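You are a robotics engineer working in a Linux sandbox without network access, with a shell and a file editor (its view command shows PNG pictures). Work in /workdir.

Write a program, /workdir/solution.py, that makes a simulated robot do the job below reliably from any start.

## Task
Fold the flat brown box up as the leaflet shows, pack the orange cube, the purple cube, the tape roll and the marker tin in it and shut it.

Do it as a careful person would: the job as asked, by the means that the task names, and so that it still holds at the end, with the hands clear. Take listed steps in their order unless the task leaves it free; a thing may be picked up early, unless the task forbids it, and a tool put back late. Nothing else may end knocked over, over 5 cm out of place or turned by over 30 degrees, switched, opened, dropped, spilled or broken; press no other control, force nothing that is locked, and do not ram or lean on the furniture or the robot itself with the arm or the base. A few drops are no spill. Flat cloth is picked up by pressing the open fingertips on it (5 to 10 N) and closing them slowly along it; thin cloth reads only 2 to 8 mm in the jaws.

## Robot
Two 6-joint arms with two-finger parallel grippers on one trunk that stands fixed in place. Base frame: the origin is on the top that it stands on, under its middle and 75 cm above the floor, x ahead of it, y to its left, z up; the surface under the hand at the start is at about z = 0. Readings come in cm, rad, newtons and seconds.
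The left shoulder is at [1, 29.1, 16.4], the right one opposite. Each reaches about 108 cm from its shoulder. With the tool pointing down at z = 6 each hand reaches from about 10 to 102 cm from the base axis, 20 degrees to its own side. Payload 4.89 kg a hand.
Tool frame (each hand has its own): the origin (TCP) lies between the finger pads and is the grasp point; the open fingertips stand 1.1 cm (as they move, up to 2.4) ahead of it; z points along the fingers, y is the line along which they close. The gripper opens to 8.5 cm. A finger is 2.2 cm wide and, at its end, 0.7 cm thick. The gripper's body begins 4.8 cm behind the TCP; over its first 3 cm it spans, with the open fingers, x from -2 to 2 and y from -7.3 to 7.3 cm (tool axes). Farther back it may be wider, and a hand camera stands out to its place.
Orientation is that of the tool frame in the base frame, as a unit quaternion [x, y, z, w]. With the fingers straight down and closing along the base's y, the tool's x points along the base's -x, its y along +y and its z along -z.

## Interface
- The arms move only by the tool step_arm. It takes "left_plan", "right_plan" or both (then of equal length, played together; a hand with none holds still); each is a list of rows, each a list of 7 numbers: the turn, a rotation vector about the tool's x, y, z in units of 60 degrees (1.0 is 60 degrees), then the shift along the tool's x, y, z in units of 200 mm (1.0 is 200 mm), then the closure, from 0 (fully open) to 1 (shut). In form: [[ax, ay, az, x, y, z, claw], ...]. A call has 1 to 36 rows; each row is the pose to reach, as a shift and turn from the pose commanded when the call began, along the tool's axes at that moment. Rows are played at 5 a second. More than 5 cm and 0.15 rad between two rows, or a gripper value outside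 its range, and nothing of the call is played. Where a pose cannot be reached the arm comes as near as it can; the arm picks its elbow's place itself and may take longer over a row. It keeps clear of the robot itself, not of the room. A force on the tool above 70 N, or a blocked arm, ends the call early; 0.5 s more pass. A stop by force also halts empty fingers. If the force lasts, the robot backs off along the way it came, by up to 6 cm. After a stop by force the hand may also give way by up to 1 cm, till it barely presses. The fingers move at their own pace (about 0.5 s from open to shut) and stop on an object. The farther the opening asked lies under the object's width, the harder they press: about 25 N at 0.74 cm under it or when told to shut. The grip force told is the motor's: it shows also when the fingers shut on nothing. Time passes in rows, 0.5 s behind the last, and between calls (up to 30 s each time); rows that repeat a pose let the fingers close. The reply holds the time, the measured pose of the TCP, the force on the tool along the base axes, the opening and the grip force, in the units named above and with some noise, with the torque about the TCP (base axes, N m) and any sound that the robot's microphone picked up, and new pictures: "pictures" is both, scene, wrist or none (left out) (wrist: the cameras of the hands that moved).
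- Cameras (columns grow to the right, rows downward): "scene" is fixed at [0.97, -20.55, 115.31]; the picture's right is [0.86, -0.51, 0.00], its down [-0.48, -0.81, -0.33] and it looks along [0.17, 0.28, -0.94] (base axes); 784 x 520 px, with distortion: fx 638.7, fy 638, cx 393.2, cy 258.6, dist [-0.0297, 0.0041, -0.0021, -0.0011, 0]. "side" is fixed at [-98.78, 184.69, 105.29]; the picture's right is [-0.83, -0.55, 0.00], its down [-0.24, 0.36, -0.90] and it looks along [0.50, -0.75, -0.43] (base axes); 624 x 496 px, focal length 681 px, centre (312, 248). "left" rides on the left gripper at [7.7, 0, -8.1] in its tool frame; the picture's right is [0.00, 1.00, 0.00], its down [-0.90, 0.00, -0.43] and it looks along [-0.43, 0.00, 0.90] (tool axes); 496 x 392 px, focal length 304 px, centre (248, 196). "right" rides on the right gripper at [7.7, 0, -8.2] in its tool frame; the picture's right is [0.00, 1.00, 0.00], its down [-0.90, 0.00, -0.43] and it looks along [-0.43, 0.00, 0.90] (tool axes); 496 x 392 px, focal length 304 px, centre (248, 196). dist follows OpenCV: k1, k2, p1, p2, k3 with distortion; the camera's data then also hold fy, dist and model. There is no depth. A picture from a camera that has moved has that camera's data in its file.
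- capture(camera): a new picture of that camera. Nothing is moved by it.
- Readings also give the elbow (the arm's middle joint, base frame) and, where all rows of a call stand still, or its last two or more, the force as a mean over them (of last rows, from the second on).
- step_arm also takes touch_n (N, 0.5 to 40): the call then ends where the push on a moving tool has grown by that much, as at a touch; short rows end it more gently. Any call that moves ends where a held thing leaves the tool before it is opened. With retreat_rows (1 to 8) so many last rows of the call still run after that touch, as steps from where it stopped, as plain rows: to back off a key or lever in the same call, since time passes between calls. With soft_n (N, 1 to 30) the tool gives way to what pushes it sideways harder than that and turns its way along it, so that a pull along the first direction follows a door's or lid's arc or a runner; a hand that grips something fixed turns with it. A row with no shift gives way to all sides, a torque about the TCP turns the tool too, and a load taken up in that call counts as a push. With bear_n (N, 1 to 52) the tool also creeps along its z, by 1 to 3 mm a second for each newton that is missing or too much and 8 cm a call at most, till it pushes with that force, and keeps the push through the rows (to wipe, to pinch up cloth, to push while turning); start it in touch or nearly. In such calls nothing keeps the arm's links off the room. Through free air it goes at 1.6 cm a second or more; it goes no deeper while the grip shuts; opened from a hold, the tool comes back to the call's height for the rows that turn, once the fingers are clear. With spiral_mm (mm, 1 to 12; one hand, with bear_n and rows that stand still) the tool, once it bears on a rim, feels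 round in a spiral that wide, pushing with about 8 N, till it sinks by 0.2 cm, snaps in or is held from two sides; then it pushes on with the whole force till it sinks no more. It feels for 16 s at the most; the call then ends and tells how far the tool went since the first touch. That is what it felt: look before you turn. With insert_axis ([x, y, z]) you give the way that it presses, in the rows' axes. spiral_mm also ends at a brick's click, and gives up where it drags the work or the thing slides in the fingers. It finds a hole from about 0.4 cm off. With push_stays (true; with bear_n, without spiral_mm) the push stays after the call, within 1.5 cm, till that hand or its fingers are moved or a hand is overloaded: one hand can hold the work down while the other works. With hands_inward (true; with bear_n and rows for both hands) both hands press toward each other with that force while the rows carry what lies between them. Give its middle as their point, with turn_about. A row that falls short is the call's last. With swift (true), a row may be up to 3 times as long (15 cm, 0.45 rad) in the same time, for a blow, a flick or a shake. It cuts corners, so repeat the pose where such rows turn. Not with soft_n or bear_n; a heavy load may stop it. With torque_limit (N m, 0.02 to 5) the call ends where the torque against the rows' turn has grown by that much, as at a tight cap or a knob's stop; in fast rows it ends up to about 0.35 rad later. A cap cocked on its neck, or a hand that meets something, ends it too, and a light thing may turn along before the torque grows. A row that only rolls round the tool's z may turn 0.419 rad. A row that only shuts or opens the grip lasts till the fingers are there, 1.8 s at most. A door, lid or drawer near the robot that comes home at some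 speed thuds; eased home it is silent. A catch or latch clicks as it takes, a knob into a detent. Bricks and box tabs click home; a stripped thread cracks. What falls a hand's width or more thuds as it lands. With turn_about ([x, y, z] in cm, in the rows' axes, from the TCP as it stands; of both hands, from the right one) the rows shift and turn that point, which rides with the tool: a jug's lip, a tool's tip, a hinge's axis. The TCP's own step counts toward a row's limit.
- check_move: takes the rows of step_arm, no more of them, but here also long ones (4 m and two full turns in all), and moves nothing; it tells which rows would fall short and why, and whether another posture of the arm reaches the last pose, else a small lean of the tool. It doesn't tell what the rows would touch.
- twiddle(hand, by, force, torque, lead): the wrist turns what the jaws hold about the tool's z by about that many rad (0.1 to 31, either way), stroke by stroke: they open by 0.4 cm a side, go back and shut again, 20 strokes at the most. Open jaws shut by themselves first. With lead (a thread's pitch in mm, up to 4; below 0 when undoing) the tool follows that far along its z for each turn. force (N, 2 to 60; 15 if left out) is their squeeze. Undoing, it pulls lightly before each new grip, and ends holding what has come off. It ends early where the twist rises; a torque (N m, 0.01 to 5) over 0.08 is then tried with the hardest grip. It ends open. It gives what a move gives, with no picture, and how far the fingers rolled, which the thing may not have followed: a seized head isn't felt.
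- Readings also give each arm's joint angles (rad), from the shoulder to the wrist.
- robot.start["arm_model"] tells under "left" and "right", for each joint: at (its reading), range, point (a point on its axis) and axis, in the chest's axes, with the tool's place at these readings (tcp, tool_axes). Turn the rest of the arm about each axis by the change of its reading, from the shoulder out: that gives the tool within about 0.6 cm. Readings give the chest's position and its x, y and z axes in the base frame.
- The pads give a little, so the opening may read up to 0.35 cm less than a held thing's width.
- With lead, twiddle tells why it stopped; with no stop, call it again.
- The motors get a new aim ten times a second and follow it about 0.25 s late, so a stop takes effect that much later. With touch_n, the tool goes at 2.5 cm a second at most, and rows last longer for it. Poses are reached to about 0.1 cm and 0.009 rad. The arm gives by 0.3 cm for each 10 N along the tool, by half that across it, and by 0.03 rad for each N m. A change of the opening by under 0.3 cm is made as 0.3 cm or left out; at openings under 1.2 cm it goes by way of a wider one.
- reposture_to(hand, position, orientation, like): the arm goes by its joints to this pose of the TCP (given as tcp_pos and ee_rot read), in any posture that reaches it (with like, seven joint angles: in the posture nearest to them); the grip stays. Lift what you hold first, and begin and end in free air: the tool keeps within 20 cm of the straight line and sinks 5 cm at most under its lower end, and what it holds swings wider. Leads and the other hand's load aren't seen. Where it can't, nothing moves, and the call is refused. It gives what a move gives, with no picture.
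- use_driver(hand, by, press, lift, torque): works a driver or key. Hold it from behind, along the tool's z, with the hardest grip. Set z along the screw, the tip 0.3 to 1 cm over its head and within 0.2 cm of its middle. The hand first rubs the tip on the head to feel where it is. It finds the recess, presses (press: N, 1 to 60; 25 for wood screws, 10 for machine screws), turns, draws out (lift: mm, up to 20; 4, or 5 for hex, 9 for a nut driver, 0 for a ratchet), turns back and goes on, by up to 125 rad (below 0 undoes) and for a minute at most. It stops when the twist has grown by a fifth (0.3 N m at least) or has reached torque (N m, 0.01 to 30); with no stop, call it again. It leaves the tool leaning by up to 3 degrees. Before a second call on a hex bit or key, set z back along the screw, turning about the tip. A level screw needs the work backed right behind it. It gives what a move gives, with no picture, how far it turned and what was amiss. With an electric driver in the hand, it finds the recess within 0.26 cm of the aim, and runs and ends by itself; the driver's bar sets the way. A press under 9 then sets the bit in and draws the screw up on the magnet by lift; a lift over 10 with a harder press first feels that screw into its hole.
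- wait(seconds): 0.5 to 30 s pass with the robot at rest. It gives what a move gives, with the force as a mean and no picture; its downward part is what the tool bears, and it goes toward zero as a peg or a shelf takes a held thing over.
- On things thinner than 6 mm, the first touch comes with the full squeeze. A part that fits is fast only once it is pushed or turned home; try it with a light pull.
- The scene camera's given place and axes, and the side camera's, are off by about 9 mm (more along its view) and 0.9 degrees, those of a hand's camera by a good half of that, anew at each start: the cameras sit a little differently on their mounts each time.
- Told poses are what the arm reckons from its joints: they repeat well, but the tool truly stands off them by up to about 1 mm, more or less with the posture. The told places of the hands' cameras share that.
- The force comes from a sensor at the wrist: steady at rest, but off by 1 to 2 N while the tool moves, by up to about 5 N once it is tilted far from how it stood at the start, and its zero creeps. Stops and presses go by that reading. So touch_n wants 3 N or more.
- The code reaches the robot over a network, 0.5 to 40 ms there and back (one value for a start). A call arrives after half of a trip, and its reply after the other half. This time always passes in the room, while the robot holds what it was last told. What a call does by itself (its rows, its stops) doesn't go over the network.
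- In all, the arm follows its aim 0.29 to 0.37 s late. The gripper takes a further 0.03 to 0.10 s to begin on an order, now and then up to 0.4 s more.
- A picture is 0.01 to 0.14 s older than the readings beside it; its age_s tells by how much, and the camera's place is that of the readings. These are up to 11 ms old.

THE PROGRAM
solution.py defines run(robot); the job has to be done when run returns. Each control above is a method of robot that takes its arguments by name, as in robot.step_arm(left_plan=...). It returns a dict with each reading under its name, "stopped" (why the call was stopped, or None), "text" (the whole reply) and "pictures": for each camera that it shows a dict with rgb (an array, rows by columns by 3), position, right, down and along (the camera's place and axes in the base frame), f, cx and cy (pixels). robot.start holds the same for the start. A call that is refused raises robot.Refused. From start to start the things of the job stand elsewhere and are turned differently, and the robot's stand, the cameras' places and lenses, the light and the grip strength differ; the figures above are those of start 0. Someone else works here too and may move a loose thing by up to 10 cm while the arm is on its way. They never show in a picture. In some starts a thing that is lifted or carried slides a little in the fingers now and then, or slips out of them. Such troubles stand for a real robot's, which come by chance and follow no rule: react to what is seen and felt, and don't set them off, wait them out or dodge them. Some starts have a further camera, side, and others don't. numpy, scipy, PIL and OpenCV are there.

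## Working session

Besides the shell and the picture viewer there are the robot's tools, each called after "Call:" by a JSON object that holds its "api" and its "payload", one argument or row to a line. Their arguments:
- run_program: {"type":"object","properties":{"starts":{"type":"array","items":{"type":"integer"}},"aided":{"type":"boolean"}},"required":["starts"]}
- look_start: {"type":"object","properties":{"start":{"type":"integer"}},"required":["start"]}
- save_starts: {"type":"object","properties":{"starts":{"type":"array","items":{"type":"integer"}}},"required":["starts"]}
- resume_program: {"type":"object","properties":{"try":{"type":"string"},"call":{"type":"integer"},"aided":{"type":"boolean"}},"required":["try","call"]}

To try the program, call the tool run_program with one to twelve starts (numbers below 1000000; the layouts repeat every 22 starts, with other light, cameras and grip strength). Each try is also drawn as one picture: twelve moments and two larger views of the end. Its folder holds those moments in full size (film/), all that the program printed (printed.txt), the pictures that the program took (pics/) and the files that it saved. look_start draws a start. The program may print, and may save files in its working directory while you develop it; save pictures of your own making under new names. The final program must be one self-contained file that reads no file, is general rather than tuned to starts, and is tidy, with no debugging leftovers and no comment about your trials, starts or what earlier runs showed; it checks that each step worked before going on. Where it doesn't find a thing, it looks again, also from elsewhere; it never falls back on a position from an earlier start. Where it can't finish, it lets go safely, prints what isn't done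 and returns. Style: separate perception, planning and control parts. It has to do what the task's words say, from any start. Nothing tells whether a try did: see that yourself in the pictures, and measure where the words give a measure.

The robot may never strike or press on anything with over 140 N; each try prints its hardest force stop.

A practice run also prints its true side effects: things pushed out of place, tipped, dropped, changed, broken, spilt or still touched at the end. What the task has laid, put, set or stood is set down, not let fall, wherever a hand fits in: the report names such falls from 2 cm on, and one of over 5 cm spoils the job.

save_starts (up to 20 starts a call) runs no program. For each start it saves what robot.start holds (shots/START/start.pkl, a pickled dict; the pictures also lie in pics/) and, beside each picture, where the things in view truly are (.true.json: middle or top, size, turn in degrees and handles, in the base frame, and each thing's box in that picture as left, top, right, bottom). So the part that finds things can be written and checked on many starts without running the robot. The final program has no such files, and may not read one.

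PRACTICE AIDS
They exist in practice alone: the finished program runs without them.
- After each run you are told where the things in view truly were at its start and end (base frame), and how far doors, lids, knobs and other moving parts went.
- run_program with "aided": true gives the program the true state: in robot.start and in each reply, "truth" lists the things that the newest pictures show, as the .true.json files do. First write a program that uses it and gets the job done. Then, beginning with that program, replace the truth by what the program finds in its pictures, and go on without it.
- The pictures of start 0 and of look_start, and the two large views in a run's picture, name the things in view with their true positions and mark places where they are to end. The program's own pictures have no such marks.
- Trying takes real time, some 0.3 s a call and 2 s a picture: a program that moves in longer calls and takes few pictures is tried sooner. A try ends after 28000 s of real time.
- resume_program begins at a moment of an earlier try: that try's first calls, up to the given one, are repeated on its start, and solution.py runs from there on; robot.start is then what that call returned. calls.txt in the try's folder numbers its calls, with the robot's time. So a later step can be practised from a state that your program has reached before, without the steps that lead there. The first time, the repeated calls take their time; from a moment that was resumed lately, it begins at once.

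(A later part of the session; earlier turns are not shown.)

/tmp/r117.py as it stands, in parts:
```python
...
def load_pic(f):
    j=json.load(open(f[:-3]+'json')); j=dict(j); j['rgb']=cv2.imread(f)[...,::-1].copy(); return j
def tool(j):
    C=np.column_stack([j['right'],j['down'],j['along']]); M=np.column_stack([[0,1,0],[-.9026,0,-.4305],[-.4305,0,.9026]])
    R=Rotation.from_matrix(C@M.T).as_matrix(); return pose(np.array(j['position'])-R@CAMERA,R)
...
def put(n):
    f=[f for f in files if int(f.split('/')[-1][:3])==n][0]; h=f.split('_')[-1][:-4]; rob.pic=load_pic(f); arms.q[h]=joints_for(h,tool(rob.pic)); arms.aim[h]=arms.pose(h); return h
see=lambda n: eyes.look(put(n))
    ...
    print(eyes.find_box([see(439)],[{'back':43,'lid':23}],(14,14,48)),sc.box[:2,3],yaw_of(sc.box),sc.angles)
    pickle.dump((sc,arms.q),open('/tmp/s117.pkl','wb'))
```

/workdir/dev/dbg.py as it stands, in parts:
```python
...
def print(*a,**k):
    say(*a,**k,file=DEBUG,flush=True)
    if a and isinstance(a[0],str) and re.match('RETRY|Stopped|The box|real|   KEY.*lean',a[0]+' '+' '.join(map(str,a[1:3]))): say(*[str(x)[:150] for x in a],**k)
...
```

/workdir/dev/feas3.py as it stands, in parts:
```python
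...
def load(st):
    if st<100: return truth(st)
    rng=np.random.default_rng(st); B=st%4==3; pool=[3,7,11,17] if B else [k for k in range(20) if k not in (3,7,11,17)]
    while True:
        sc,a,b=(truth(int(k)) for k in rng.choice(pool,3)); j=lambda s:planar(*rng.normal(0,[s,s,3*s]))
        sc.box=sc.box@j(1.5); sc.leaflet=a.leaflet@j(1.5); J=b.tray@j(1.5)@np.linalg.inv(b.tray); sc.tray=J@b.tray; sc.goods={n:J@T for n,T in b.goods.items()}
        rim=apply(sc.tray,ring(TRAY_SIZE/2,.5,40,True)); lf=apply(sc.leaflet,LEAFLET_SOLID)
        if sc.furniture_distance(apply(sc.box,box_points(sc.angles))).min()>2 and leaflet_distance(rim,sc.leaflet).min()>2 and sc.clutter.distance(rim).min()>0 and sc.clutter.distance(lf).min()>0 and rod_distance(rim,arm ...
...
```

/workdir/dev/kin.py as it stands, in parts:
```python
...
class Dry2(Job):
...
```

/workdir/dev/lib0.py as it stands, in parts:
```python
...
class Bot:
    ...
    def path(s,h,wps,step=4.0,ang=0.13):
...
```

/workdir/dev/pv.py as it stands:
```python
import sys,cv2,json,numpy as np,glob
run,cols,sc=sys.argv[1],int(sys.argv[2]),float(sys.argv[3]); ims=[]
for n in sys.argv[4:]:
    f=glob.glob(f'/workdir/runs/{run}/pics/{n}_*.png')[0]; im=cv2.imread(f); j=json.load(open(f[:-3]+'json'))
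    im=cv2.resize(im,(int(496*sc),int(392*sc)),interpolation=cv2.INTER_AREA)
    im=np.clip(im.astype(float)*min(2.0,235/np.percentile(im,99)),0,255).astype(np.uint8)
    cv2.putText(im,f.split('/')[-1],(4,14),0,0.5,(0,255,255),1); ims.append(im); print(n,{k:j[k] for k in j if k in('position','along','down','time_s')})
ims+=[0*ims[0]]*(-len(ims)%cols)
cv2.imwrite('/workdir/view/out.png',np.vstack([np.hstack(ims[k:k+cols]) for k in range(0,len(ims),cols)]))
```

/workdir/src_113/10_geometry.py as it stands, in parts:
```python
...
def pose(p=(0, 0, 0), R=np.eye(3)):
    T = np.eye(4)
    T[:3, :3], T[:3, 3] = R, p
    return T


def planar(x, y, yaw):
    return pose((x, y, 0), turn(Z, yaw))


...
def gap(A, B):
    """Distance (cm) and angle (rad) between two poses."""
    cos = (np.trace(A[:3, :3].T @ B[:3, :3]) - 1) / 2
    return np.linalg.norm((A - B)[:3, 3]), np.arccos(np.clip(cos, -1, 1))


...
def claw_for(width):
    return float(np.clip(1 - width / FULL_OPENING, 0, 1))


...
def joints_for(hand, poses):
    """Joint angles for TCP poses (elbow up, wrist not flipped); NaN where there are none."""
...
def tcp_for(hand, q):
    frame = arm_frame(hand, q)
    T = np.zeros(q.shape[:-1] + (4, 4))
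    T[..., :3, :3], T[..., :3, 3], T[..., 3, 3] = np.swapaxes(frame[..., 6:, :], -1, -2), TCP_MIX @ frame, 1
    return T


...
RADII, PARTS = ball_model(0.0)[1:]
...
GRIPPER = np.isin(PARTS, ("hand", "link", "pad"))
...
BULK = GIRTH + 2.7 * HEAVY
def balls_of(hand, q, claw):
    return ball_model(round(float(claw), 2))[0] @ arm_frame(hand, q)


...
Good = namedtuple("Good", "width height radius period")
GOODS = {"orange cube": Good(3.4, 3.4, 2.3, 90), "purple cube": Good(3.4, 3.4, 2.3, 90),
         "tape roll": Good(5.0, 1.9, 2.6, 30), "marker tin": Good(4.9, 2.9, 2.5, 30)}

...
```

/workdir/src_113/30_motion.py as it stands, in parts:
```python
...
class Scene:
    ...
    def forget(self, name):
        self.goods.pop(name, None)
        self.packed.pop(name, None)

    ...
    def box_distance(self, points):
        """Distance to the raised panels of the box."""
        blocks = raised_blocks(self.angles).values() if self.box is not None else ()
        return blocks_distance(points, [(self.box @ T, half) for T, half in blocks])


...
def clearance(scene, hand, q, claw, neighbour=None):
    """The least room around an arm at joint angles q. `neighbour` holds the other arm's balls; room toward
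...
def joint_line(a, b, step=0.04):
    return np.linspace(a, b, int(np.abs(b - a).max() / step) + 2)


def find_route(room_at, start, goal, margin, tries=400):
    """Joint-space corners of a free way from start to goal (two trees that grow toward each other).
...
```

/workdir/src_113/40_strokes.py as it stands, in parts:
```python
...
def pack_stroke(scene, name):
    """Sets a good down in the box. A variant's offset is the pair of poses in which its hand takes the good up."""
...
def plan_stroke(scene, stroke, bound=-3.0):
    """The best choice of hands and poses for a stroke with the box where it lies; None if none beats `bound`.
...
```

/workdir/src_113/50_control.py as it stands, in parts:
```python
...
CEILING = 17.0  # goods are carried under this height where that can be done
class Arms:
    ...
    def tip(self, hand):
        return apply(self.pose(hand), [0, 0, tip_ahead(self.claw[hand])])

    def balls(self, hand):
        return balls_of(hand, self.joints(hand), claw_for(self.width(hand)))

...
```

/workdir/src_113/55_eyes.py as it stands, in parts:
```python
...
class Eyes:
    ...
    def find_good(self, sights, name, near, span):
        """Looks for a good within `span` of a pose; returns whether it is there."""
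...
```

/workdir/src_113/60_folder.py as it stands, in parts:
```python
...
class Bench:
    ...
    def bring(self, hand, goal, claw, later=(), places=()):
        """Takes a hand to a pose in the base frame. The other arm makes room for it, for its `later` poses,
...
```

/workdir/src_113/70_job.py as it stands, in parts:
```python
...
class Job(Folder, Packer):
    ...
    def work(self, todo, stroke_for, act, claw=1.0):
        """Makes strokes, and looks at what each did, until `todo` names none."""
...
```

```bash
cd /workdir; cat > /tmp/r117b.py <<'E'
import sys; sys.path.insert(0,'/tmp')
from r117 import *
s0,q=pickle.load(open('/tmp/s117.pkl','rb')); sc.__dict__.update(s0.__dict__); arms.q=q
print(PARTS, RADII.round(1), BULK.round(1))
def route(a,b,name,carry,claw):
    put(a); start=arms.q['right'].copy(); put(b); end=arms.q['right'].copy(); nb=arms.balls('left')
    around=replace(sc,goods={k:v for k,v in sc.goods.items() if k!=name}) if carry else sc
    room_at=lambda q: clearance(around,'right',q,claw,nb)
    low=lambda q: np.minimum(room_at(q), CEILING - tcp_for('right', q)[..., 2, 3])
    for k,(rule,m) in enumerate([(low,2.0)]*carry+[(room_at,2.3),(room_at,1.2)]):
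        way=find_route(rule,start,end,m)
        print(a,b,'rule',k,'ends',rule(start).round(1),rule(end).round(1),way is not None)
        if way is not None: break
    Q=np.concatenate([joint_line(x,y,.04) for x,y in zip(way,way[1:])]); T=tcp_for('right',Q); B=balls_of('right',Q,claw)
    d=sc.box_distance(B)-RADII
    Td=tcp_for('right',np.concatenate([joint_line(x,y,.008) for x,y in zip(way,way[1:])])); last=Td[0]; n=0
    for t in Td:
        di,an=gap(last,t)
        if di>3 or an>.11: n+=1; last=t
    print('rows',n,n/5)
    for i in range(0,len(Q),max(len(Q)//22,1)): print('  ',Q[i],T[i,:3,3],T[i,:3,2],'box',d[i].min().round(1),PARTS[d[i].argmin()],d[i].argmin(),'room',room_at(Q[i]).round(1))
    print('min',d.min().round(1))
route(472,475,'tape roll',False,.2)
route(475,481,'tape roll',True,claw_for(5))
E
OMP_NUM_THREADS=2 timeout 250 python3 /tmp/r117b.py 2>&1 | tail -70; sed -n 150,196p src/10_geometry.py
```

```text
['base' 'base' 'base' 'shoulder' 'shoulder' 'shoulder' 'upper' 'upper' 'upper' 'upper' 'upper' 'upper' 'upper' 'upper' 'elbow' 'elbow' 'elbow' 'fore' 'fore' 'fore' 'fore' 'fore' 'fore' 'fore' 'fore'
 'fore' 'wrist' 'wrist' 'wrist' 'wrist' 'wrist' 'wrist' 'wrist' 'wrist' 'wrist' 'wrist' 'hand' 'hand' 'hand' 'hand' 'hand' 'hand' 'hand' 'hand' 'hand' 'hand' 'link' 'pad' 'pad' 'hand' 'hand' 'hand'
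 'link' 'pad' 'pad'] [7.  7.  7.  6.  6.  6.  5.  5.  5.  5.  5.  5.  5.  5.  5.7 5.7 5.7 4.  4.  4.  4.  4.  4.  4.  4.  4.  4.1 4.1 4.1 4.1 4.1 4.1 4.1 4.1 4.1 4.1 3.9 3.9 3.9 1.9 1.  1.9 2.  1.8 2.  1.6 1.6 1.1 1.
 1.8 2.  1.6 1.6 1.1 1. ] [9.7 9.7 9.7 8.7 8.7 8.7 7.7 7.7 7.7 7.7 7.7 7.7 7.7 7.7 5.7 5.7 5.7 5.8 5.8 5.8 5.8 5.8 5.8 5.8 5.8 5.8 4.1 4.1 4.1 4.1 4.1 4.1 4.1 4.1 4.1 4.1 3.9 3.9 3.9 1.9 1.  1.9 2.  1.8 2.  1.6 1.6 1.1 1.
 1.8 2.  1.6 1.6 1.1 1. ]
472 475 rule 0 ends -2.5 6.1 True
rows 33 6.6
   [ 0.9 -0.5  2.5  1.6  1.7 -0.2] [  8.7 -21.7  12.2] [-0.2 -0.3 -0.9] box 5.7 pad 48 room -2.5
   [ 0.7 -0.4  2.5  1.6  1.7 -0.2] [ 11.4 -22.   11.8] [-0.2 -0.3 -0.9] box 6.0 pad 54 room -0.8
   [ 0.7 -0.4  2.5  1.7  1.7 -0.2] [ 13.5 -22.4  11.6] [-0.2 -0.3 -0.9] box 5.4 pad 54 room -0.8
   [ 0.6 -0.4  2.5  1.6  1.7 -0.1] [ 15.1 -24.1  11.4] [-0.3 -0.3 -0.9] box 5.0 pad 54 room -0.4
   [ 0.4 -0.4  2.5  1.6  1.7 -0.1] [ 16.6 -27.2  11.5] [-0.3 -0.3 -0.9] box 5.3 pad 48 room 1.3
   [ 0.3 -0.4  2.5  1.6  1.8 -0. ] [ 17.7 -29.1  11.8] [-0.4 -0.3 -0.9] box 3.4 hand 41 room 2.5
   [ 0.2 -0.5  2.5  1.6  1.8 -0. ] [ 19.7 -30.3  12.7] [-0.4 -0.3 -0.9] box 1.9 hand 41 room 1.9
   [ 0.1 -0.5  2.4  1.6  1.8 -0. ] [ 22.  -32.3  13.9] [-0.3 -0.2 -0.9] box 2.3 hand 41 room 2.3
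   [-0.  -0.5  2.4  1.6  1.8  0. ] [ 23.5 -34.1  14.9] [-0.3 -0.2 -0.9] box 2.9 hand 43 room 2.7
   [-0.1 -0.6  2.4  1.6  1.8  0. ] [ 24.7 -36.1  15.9] [-0.3 -0.2 -0.9] box 2.8 hand 43 room 2.7
   [-0.2 -0.6  2.4  1.6  1.8  0. ] [ 26.2 -38.1  17.4] [-0.3 -0.1 -1. ] box 3.9 hand 43 room 2.6
   [-0.3 -0.6  2.3  1.6  1.7 -0. ] [ 28.6 -40.1  19.8] [-0.2 -0.1 -1. ] box 5.3 shoulder 5 room 2.6
   [-0.3 -0.5  2.4  1.6  1.7 -0.2] [ 27.4 -37.7  16.1] [-0.3 -0.1 -0.9] box 3.5 hand 43 room 2.6
   [-0.4 -0.4  2.4  1.6  1.7 -0.3] [ 27.7 -38.8  12.4] [-0.4  0.  -0.9] box 4.7 hand 43 room 2.6
   [-0.5 -0.3  2.5  1.7  1.6 -0.4] [ 27.3 -39.6   8.9] [-0.4  0.1 -0.9] box 5.3 shoulder 5 room 2.6
   [-0.5 -0.3  2.5  1.8  1.6 -0.4] [ 28.2 -42.1   8.1] [-0.4  0.2 -0.9] box 5.3 shoulder 5 room 2.6
   [-0.6 -0.2  2.5  1.8  1.6 -0.4] [ 28.8 -44.7   7.4] [-0.4  0.2 -0.9] box 5.4 shoulder 5 room 2.7
   [-0.7 -0.2  2.5  1.9  1.6 -0.4] [ 29.1 -47.4   6.7] [-0.3  0.2 -0.9] box 5.6 shoulder 5 room 2.5
   [-0.8 -0.2  2.5  1.9  1.6 -0.4] [ 29.1 -50.2   6. ] [-0.3  0.2 -0.9] box 5.1 shoulder 5 room 2.4
   [-1.  -0.2  2.5  2.   1.6 -0.4] [ 28.5 -53.9   5.2] [-0.2  0.2 -0.9] box 4.9 shoulder 5 room 2.2
   [-1.  -0.2  2.4  2.1  1.6 -0.4] [ 33.9 -61.    9.4] [-0.   0.1 -1. ] box 5.0 shoulder 5 room 2.3
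   [-1.1 -0.2  2.4  2.1  1.6 -0.3] [ 31.  -63.8  10.1] [-0.   0.1 -1. ] box 5.5 shoulder 5 room 2.8
   [-1.3 -0.3  2.4  2.1  1.6 -0.3] [ 27.8 -66.2  10.8] [-0.   0.1 -1. ] box 6.3 base 0 room 2.8
   [-1.4 -0.3  2.4  2.1  1.6 -0.2] [ 24.4 -68.2  11.4] [-0.   0.1 -1. ] box 6.3 base 0 room 2.8
   [-1.5 -0.3  2.4  2.1  1.6 -0.2] [ 21.4 -70.9  11.6] [-0.  0. -1.] box 6.3 base 0 room 3.8
   [-1.6 -0.3  2.4  2.1  1.6 -0.2] [ 18.  -73.3  11.8] [-0.  0. -1.] box 6.3 base 0 room 4.9
   [-1.7 -0.3  2.4  2.1  1.6 -0.2] [ 14.2 -75.2  12. ] [-0. -0. -1.] box 6.3 base 0 room 6.1
min 1.7
475 481 rule 0 ends 5.0 -1.3 False
475 481 rule 1 ends 6.1 -1.3 False
475 481 rule 2 ends 6.1 -1.3 True
rows 38 7.6
   [-1.7 -0.3  2.4  2.1  1.6 -0.2] [ 14.2 -75.2  12. ] [-0. -0. -1.] box 6.3 base 0 room 6.1
   [-1.6 -0.3  2.4  2.1  1.6 -0.2] [ 18.9 -72.8  11.3] [-0.  0. -1.] box 6.3 base 0 room 4.8
   [-1.4 -0.3  2.4  2.1  1.6 -0.2] [ 22.7 -69.7  11. ] [-0.   0.1 -1. ] box 6.3 base 0 room 3.5
   [-1.3 -0.3  2.4  2.1  1.6 -0.2] [ 25.8 -66.3  10.8] [-0.1  0.1 -1. ] box 6.3 base 0 room 2.4
   [-1.1 -0.3  2.4  2.   1.6 -0.4] [ 28.9 -60.7  10.7] [-0.1  0.1 -1. ] box 5.3 shoulder 5 room 1.3
   [-0.9 -0.3  2.5  2.   1.7 -0.5] [ 30.6 -55.   10.7] [-0.2  0.1 -1. ] box 4.9 shoulder 5 room 1.6
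   [-0.7 -0.4  2.5  1.9  1.7 -0.6] [ 31.  -49.3  10.7] [-0.2  0.1 -1. ] box 5.5 shoulder 5 room 2.7
   [-0.5 -0.4  2.5  1.8  1.7 -0.7] [ 30.3 -44.   10.8] [-0.3  0.  -1. ] box 5.3 shoulder 5 room 2.6
   [-0.3 -0.4  2.5  1.8  1.7 -0.8] [ 28.5 -39.3  10.9] [-0.3 -0.1 -0.9] box 5.3 shoulder 5 room 2.6
   [-0.2 -0.4  2.5  1.7  1.7 -0.9] [ 26.4 -36.   11. ] [-0.3 -0.1 -0.9] box 4.0 hand 41 room 2.7
   [-0.1 -0.5  2.5  1.6  1.8 -1.1] [ 21.5 -34.9  11.4] [-0.4 -0.1 -0.9] box 3.0 hand 41 room 1.8
   [ 0.  -0.7  2.5  1.6  1.6 -1. ] [ 21.9 -29.1  15.7] [-0.2 -0.1 -1. ] box 3.8 link 52 room 2.6
   [ 0.2 -0.8  2.4  1.5  1.5 -1. ] [ 19.8 -23.3  20.9] [-0.   0.1 -1. ] box 5.1 shoulder 5 room 2.0
   [ 0.3 -0.8  2.4  1.6  1.5 -0.9] [ 19.8 -22.   19.3] [-0.   0.1 -1. ] box 5.1 shoulder 5 room 1.4
   [ 0.3 -0.8  2.5  1.7  1.5 -0.8] [ 21.  -21.6  17.7] [-0.   0.1 -1. ] box 4.2 hand 49 room 1.3
   [ 0.3 -0.7  2.5  1.8  1.5 -0.6] [ 22.4 -21.1  17. ] [ 0.   0.1 -1. ] box 3.1 hand 49 room 1.3
   [ 0.3 -0.7  2.5  1.9  1.5 -0.5] [ 23.6 -20.5  16.2] [ 0.   0.1 -1. ] box 2.2 hand 49 room 1.4
   [ 0.3 -0.6  2.5  2.   1.5 -0.4] [ 24.8 -20.   15.4] [ 0.1  0.1 -1. ] box 1.4 hand 49 room 1.4
   [ 0.3 -0.6  2.5  2.1  1.5 -0.3] [ 25.9 -19.4  14.6] [ 0.1  0.1 -1. ] box 0.9 hand 49 room 0.9
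   [ 0.3 -0.5  2.5  2.2  1.5 -0.1] [ 26.8 -18.9  13.7] [ 0.1  0.1 -1. ] box 0.7 hand 49 room 0.7
   [ 0.5 -0.5  2.5  2.2  1.5 -0.1] [ 24.2 -17.   13. ] [ 0.1  0.1 -1. ] box 2.1 hand 41 room 1.0
   [ 0.6 -0.5  2.5  2.1  1.5 -0.1] [ 20.3 -15.2  12.4] [ 0.   0.1 -1. ] box 5.3 hand 41 room 0.2
   [ 0.7 -0.4  2.5  2.1  1.6 -0.1] [ 16.2 -14.   11.9] [ 0.  0. -1.] box 5.8 pad 54 room -0.7
min 0.6
    t = a * cos(q[..., 4]) - (u * sin(psi) + Z * cos(psi)) * sin(q[..., 4])
    x = -d * cos(q[..., 5]) - s * np.cross(t, d) * sin(q[..., 5])
    return np.stack([SHOULDER[hand] + 0 * u, Z + 0 * u, a, u * sin(q[..., 1]) + Z * cos(q[..., 1]),
                     u * sin(fore) + Z * cos(fore), d, x, np.cross(t, x), t], -2)


TCP_MIX = np.array([1, 0, SHOULDER_OUT - ELBOW_IN + WRIST_OUT, UPPER_ARM, FOREARM, WRIST_LINK, 0, 0, TOOL_LENGTH])


def tcp_for(hand, q):
    frame = arm_frame(hand, q)
    T = np.zeros(q.shape[:-1] + (4, 4))
    T[..., :3, :3], T[..., :3, 3], T[..., 3, 3] = np.swapaxes(frame[..., 6:, :], -1, -2), TCP_MIX @ frame, 1
    return T


@lru_cache(None)
def ball_model(claw):
    """The arm as balls: their middles as mixes of arm_frame's vectors, their radii and their parts."""
    inner, wrist = SHOULDER_OUT - ELBOW_IN, TCP_MIX[2]
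    balls = [("base", 7.0, 1, z, 0, 0, 0, 0, 0, 0, 0) for z in (-11, -5, 1)]
    balls += [("shoulder", 6.0, 1, 0, a, 0, 0, 0, 0, 0, 0) for a in (7, 11.5, 15.8)]
    balls += [("upper", 5.0, 1, 0, SHOULDER_OUT, h, 0, 0, 0, 0, 0) for h in np.linspace(6, 38, 8)]
    balls += [("elbow", 5.7, 1, 0, a, UPPER_ARM, 0, 0, 0, 0, 0) for a in (2.5, 8.5, 14.5)]
    balls += [("fore", 4.0, 1, 0, inner, UPPER_ARM, h, 0, 0, 0, 0) for h in np.linspace(5, FOREARM, 9)]
    balls += [("wrist", 4.1, 1, 0, inner + a, UPPER_ARM, FOREARM, 0, 0, 0, 0) for a in (-2, 2, 6, 10)]
    balls += [("wrist", 4.1, 1, 0, wrist, UPPER_ARM, FOREARM, d, 0, 0, 0) for d in (-1, 3, 7, 11)]
    balls += [("wrist", 4.1, 1, 0, wrist, UPPER_ARM, FOREARM, WRIST_LINK, 0, 0, t) for t in (-2, 4)]
    half, tip, knuckle = opening(claw) / 2, tip_ahead(claw), 6.0 - claw
    hand = [("hand", 3.9, 0, 0, z) for z in (-16.5, -13.3, -10.3)]
    hand += [("hand", 1.9, 8.2, 0, -9.2), ("hand", 1.0, 5.5, 0, -10.5), ("hand", 1.9, -3.7, 0, -9.2),
             ("hand", 2.0, 0, 0, -6.6)]
    for s in (1, -1):
        hand += [("hand", 1.8, 0, s * knuckle, -6.6), ("hand", 2.0, 0, s * 2.8, -6.6),
                 ("hand", 1.6, 0, s * (half + 1.8 + knuckle) / 2, (tip - 11.8) / 2),
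                 ("link", 1.6, 0, s * (half + 1.6), tip - 5.2),
                 ("pad", 1.1, 0, s * (half + 0.5), tip - 2.9), ("pad", 1.0, 0, s * (half + 0.4), tip - 1.0)]
    balls += [(part, r, *TCP_MIX[:6], x, y, TOOL_LENGTH + z) for part, r, x, y, z in hand]
    return np.array([b[2:] for b in balls], float), np.array([b[1] for b in balls]), np.array([b[0] for b in balls])


RADII, PARTS = ball_model(0.0)[1:]
HEAVY = np.isin(PARTS, ("base", "shoulder", "upper"))
GRIPPER = np.isin(PARTS, ("hand", "link", "pad"))
CUFF = np.isin(range(len(PARTS)), np.argmax(PARTS == "wrist") - np.arange(2))  # where the forearm meets the wrist
# The balls' radii as they count toward the robot's own links, toward the furniture and toward the box.
GUARD = RADII + 2.0 * HEAVY + 1.3 * CUFF + 0.5 * np.isin(PARTS, ("upper", "wrist"))
```

```bash
cd /workdir; cat > /tmp/r117c.py <<'E'
import sys; sys.path.insert(0,'/tmp')
from r117 import *
s0,q=pickle.load(open('/tmp/s117.pkl','rb')); sc.__dict__.update(s0.__dict__); arms.q=q
j=Dry2(arms,sc,eyes); j.out=[]
def P(n):
    f=[f for f in files if int(f.split('/')[-1][:3])==n][0]; return tool(load_pic(f))
old=arms.play
def play(h,rows,*a,**k):
    if len(rows)>6:
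        T=np.array([r[0] for r in rows]); Q=joints_for(h,T); B=balls_of(h,Q,.4); d=sc.box_distance(B)-RADII
        print('  travel',h,len(rows),'min box',d.min().round(1),'t',round(time.process_time()-play.t,1))
        if play.verbose and h=='right':
            for i in range(0,len(Q),2): print('     ',Q[i],T[i,:3,3],T[i,:3,2],T[i,:3,0],'box',d[i].min().round(1),d[i].argmin(),'gripper',d[i,GRIPPER].min().round(1))
    play.t=time.process_time()
    return old(h,rows,*a,**k)
arms.play=play; play.t=time.process_time()
put(439); put(429); arms.claw['right']=1.
for name,a,b,c in (('orange cube',443,451,456),('purple cube',459,467,472),('tape roll',475,481,None)):
    play.verbose=name=='tape roll'
    p=plan_stroke(sc,pack_stroke(sc,name)); print(name,p.hand,p.room,p.score,(sc.box@p.work[0])[:3,3],P(b)[:3,3],p.offset[0][:3,3],P(a)[:3,3])
    w=GOODS[name].width
    j.bring('right',P(a),claw_for(w+2.5),[P(b)]); sc.forget(name); arms.carrying['right']=True; arms.held['right']=w
    j.bring('right',P(b),1.,[P(b)]); arms.carrying['right']=False; arms.held['right']=.3; arms.claw['right']=claw_for(w+1.2)
    if c: eyes.find_good([see(c)],name,planar(*arms.tip('right')[:2],0),5); print(sc.packed[name][:2,3])
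print('left',arms.q['left'],arms.pose('left')[:3,3])
E
OMP_NUM_THREADS=2 timeout 250 python3 /tmp/r117c.py 2>&1 | tail -70; python3 dev/pv.py 113_start117 2 1.4 439 481 484 490
```

```text
orange cube right 2.177857052366694 2.177857052366694 [  7.9 -14.6  11.9] [  8.  -14.6  11.7] [  4.6 -71.   11.9] [  4.7 -71.   12. ]
  travel left 14 min box 13.3 t 0.2
  travel right 32 min box 4.9 t 4.8
  travel right 41 min box 2.0 t 2.5
   pattern orange cube 1.0
[-3.9 -2.8]
purple cube right 2.1839733123779297 0.8898556653191061 [  8.8 -21.7  12.1] [  8.7 -21.9  12.4] [  8.5 -62.9  12.2] [  8.3 -62.9  12.1]
  travel right 43 min box 1.6 t 6.4
  travel right 31 min box 2.1 t 0.9
   pattern purple cube 1.0
[ 4.7 -3.2]
tape roll right 2.27546015495703 2.27546015495703 [ 15.3 -13.9  11.6] [ 15.2 -13.8  11.8] [ 14.2 -75.2  11.7] [ 14.2 -75.2  12. ]
  travel right 43 min box 1.4 t 6.3
      [ 0.8 -0.5  2.5  1.7  1.7 -0.2] [  9.8 -21.   12.4] [-0.1 -0.3 -0.9] [-0.5 -0.8  0.3] box 6.3 0 gripper 6.5
      [ 0.8 -0.5  2.5  1.7  1.6 -0. ] [ 11.8 -19.5  13. ] [-0.1 -0.2 -1. ] [-0.7 -0.7  0.3] box 6.3 0 gripper 8.3
      [ 0.7 -0.5  2.4  1.8  1.6  0.1] [ 13.9 -18.   13.9] [-0.1 -0.1 -1. ] [-0.8 -0.6  0.2] box 6.3 0 gripper 9.2
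      [ 0.7 -0.5  2.4  1.8  1.6  0.3] [ 16.1 -16.7  15.1] [-0.  -0.1 -1. ] [-0.9 -0.4  0.1] box 6.3 0 gripper 8.6
      [ 0.6 -0.5  2.4  1.9  1.6  0.5] [ 18.5 -15.6  16.4] [ 0.  0. -1.] [-1.  -0.2 -0. ] box 6.3 0 gripper 7.5
      [ 0.6 -0.6  2.4  2.   1.5  0.7] [ 20.8 -14.7  18.1] [ 0.1  0.1 -1. ] [-1.   0.1 -0.1] box 5.9 48 gripper 5.9
      [ 0.6 -0.6  2.4  2.   1.5  0.8] [ 22.8 -13.6  20.1] [ 0.1  0.2 -1. ] [-1.   0.3 -0.1] box 4.4 48 gripper 4.4
      [ 0.6 -0.6  2.4  2.1  1.5  1. ] [ 24.  -12.2  22.8] [ 0.2  0.3 -0.9] [-0.9  0.4 -0.1] box 3.6 48 gripper 3.6
      [ 0.4 -0.6  2.4  2.   1.5  0.9] [ 28.5 -16.4  24.4] [ 0.2  0.2 -0.9] [-0.8  0.6 -0.1] box 2.4 48 gripper 2.4
      [ 0.2 -0.7  2.3  1.9  1.5  0.8] [ 31.6 -21.6  25.4] [ 0.2  0.2 -1. ] [-0.8  0.6 -0.1] box 1.9 54 gripper 1.9
      [-0.  -0.6  2.3  1.9  1.5  0.7] [ 35.2 -26.5  24.3] [ 0.2  0.1 -1. ] [-0.7  0.7 -0.1] box 2.4 54 gripper 2.4
      [-0.2 -0.6  2.3  1.9  1.5  0.6] [ 37.8 -31.9  23.1] [ 0.2  0.1 -1. ] [-0.7  0.7 -0.1] box 5.4 5 gripper 6.7
      [-0.4 -0.6  2.3  2.   1.5  0.5] [ 39.4 -38.   21.9] [ 0.2  0.  -1. ] [-0.6  0.8 -0.1] box 5.3 5 gripper 8.8
      [-0.5 -0.5  2.4  2.   1.5  0.4] [ 39.8 -44.3  20.7] [ 0.2 -0.  -1. ] [-0.6  0.8 -0.1] box 5.3 5 gripper 11.8
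      [-0.7 -0.5  2.4  2.   1.5  0.3] [ 39.  -50.3  19.5] [ 0.1 -0.  -1. ] [-0.5  0.9 -0.1] box 5.5 5 gripper 16.0
      [-0.9 -0.5  2.4  2.   1.5  0.2] [ 37.2 -56.1  18.3] [ 0.1 -0.  -1. ] [-0.4  0.9 -0.1] box 5.0 5 gripper 20.6
      [-1.  -0.4  2.4  2.1  1.5  0.1] [ 34.3 -61.4  17. ] [ 0.1 -0.1 -1. ] [-0.4  0.9 -0.1] box 5.0 5 gripper 25.3
      [-1.2 -0.4  2.4  2.1  1.5  0.1] [ 30.4 -66.1  15.8] [ 0.1 -0.1 -1. ] [-0.3  0.9 -0.1] box 6.0 5 gripper 29.9
      [-1.4 -0.3  2.4  2.1  1.5 -0. ] [ 25.9 -70.   14.6] [ 0. -0. -1.] [-0.2  1.  -0. ] box 6.3 0 gripper 34.1
      [-1.5 -0.3  2.4  2.1  1.6 -0.1] [ 20.6 -73.   13.4] [ 0. -0. -1.] [-0.2  1.  -0. ] box 6.3 0 gripper 37.8
      [-1.7 -0.3  2.4  2.1  1.6 -0.2] [ 15.  -75.   12.2] [ 0. -0. -1.] [-0.1  1.  -0. ] box 6.3 0 gripper 40.1
      [-1.7 -0.3  2.4  2.1  1.6 -0.2] [ 14.2 -75.2  12. ] [-0. -0. -1.] [-0.1  1.  -0. ] box 6.3 0 gripper 40.2
  travel right 35 min box 1.1 t 5.3
      [-1.6 -0.3  2.4  2.1  1.6 -0.2] [ 17.2 -74.5  12.7] [ 0. -0. -1.] [-0.1  1.  -0. ] box 6.3 0 gripper 39.8
      [-1.5 -0.3  2.4  2.1  1.5 -0.1] [ 23.  -72.3  14.2] [ 0.  -0.1 -1. ] [-0.2  1.  -0.1] box 6.3 0 gripper 36.6
      [-1.3 -0.4  2.4  2.1  1.5 -0.1] [ 28.4 -68.9  15.3] [ 0.1 -0.1 -1. ] [-0.3  0.9 -0.1] box 6.3 0 gripper 32.7
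      [-1.1 -0.4  2.4  2.1  1.5 -0.1] [ 32.7 -64.8  16.2] [ 0.1 -0.1 -1. ] [-0.5  0.9 -0.1] box 5.5 5 gripper 28.7
      [-1.  -0.4  2.4  2.2  1.5 -0. ] [ 36.3 -60.1  17.2] [ 0.2 -0.1 -1. ] [-0.6  0.8 -0.2] box 4.9 5 gripper 24.4
      [-0.8 -0.5  2.4  2.2  1.5 -0. ] [ 39.  -54.7  18.1] [ 0.2 -0.1 -1. ] [-0.7  0.7 -0.2] box 5.1 5 gripper 20.0
      [-0.7 -0.5  2.4  2.2  1.5  0. ] [ 40.8 -49.   19.1] [ 0.3 -0.1 -1. ] [-0.7  0.6 -0.2] box 5.4 5 gripper 15.6
      [-0.5 -0.5  2.4  2.2  1.5  0.1] [ 41.5 -43.   20. ] [ 0.3 -0.  -1. ] [-0.8  0.5 -0.3] box 5.3 5 gripper 11.4
      [-0.3 -0.6  2.4  2.2  1.4  0.1] [ 41.2 -36.9  21. ] [ 0.3  0.  -0.9] [-0.9  0.4 -0.3] box 5.3 5 gripper 7.8
      [-0.2 -0.6  2.4  2.2  1.4  0.1] [ 39.8 -31.   22. ] [ 0.4  0.1 -0.9] [-0.9  0.3 -0.3] box 5.4 5 gripper 5.8
      [-0.  -0.6  2.4  2.2  1.4  0.1] [ 37.4 -25.4  22.9] [ 0.4  0.2 -0.9] [-0.9  0.2 -0.4] box 3.1 48 gripper 3.1
      [ 0.1 -0.7  2.5  2.2  1.4  0.2] [ 34.1 -20.2  23.9] [ 0.4  0.2 -0.9] [-0.9  0.  -0.4] box 1.1 54 gripper 1.1
      [ 0.3 -0.7  2.5  2.2  1.4  0.2] [ 29.9 -15.8  24.8] [ 0.4  0.3 -0.9] [-0.9 -0.1 -0.4] box 1.3 54 gripper 1.3
      [ 0.4 -0.7  2.5  2.3  1.4  0.1] [ 25.6 -12.6  24.2] [ 0.3  0.4 -0.9] [-0.8 -0.3 -0.4] box 2.5 54 gripper 2.5
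      [ 0.5 -0.6  2.5  2.2  1.5  0. ] [ 22.7 -12.8  18.6] [ 0.2  0.2 -1. ] [-0.8 -0.5 -0.3] box 4.4 52 gripper 4.4
      [ 0.6 -0.5  2.5  2.1  1.5  0. ] [ 20. -14.  14.] [ 0.1  0.1 -1. ] [-0.8 -0.6 -0.1] box 5.7 49 gripper 5.7
      [ 0.7 -0.4  2.5  2.1  1.6 -0.1] [ 16.6 -14.5  11.4] [-0. -0. -1.] [-0.7 -0.7  0. ] box 5.7 54 gripper 5.7
      [ 0.8 -0.4  2.5  2.1  1.6 -0.1] [ 15.2 -13.8  11.8] [ 0. -0. -1.] [-0.6 -0.8  0. ] box 5.8 48 gripper 5.8
left [ 1.  -0.5  1.7  1.2  1.6  2. ] [ 8.9 12.7 43.7]
439 {'position': [18.05, -16.04, 44.25], 'down': [-0.0037, 0.9918, 0.1281], 'along': [0.0002, 0.1281, -0.9918]}
481 {'position': [10.24, -19.74, 19.86], 'down': [0.5791, 0.6931, 0.4294], 'along': [0.2762, 0.3288, -0.9031]}
484 {'position': [28.28, -26.58, 41.66], 'down': [0.1292, 0.904, 0.4075], 'along': [-0.2783, 0.4276, -0.86]}
490 {'position': [-0.52, -22.21, 20.25], 'down': [0.4825, 0.7619, 0.4322], 'along': [0.2348, 0.3629, -0.9018]}
```

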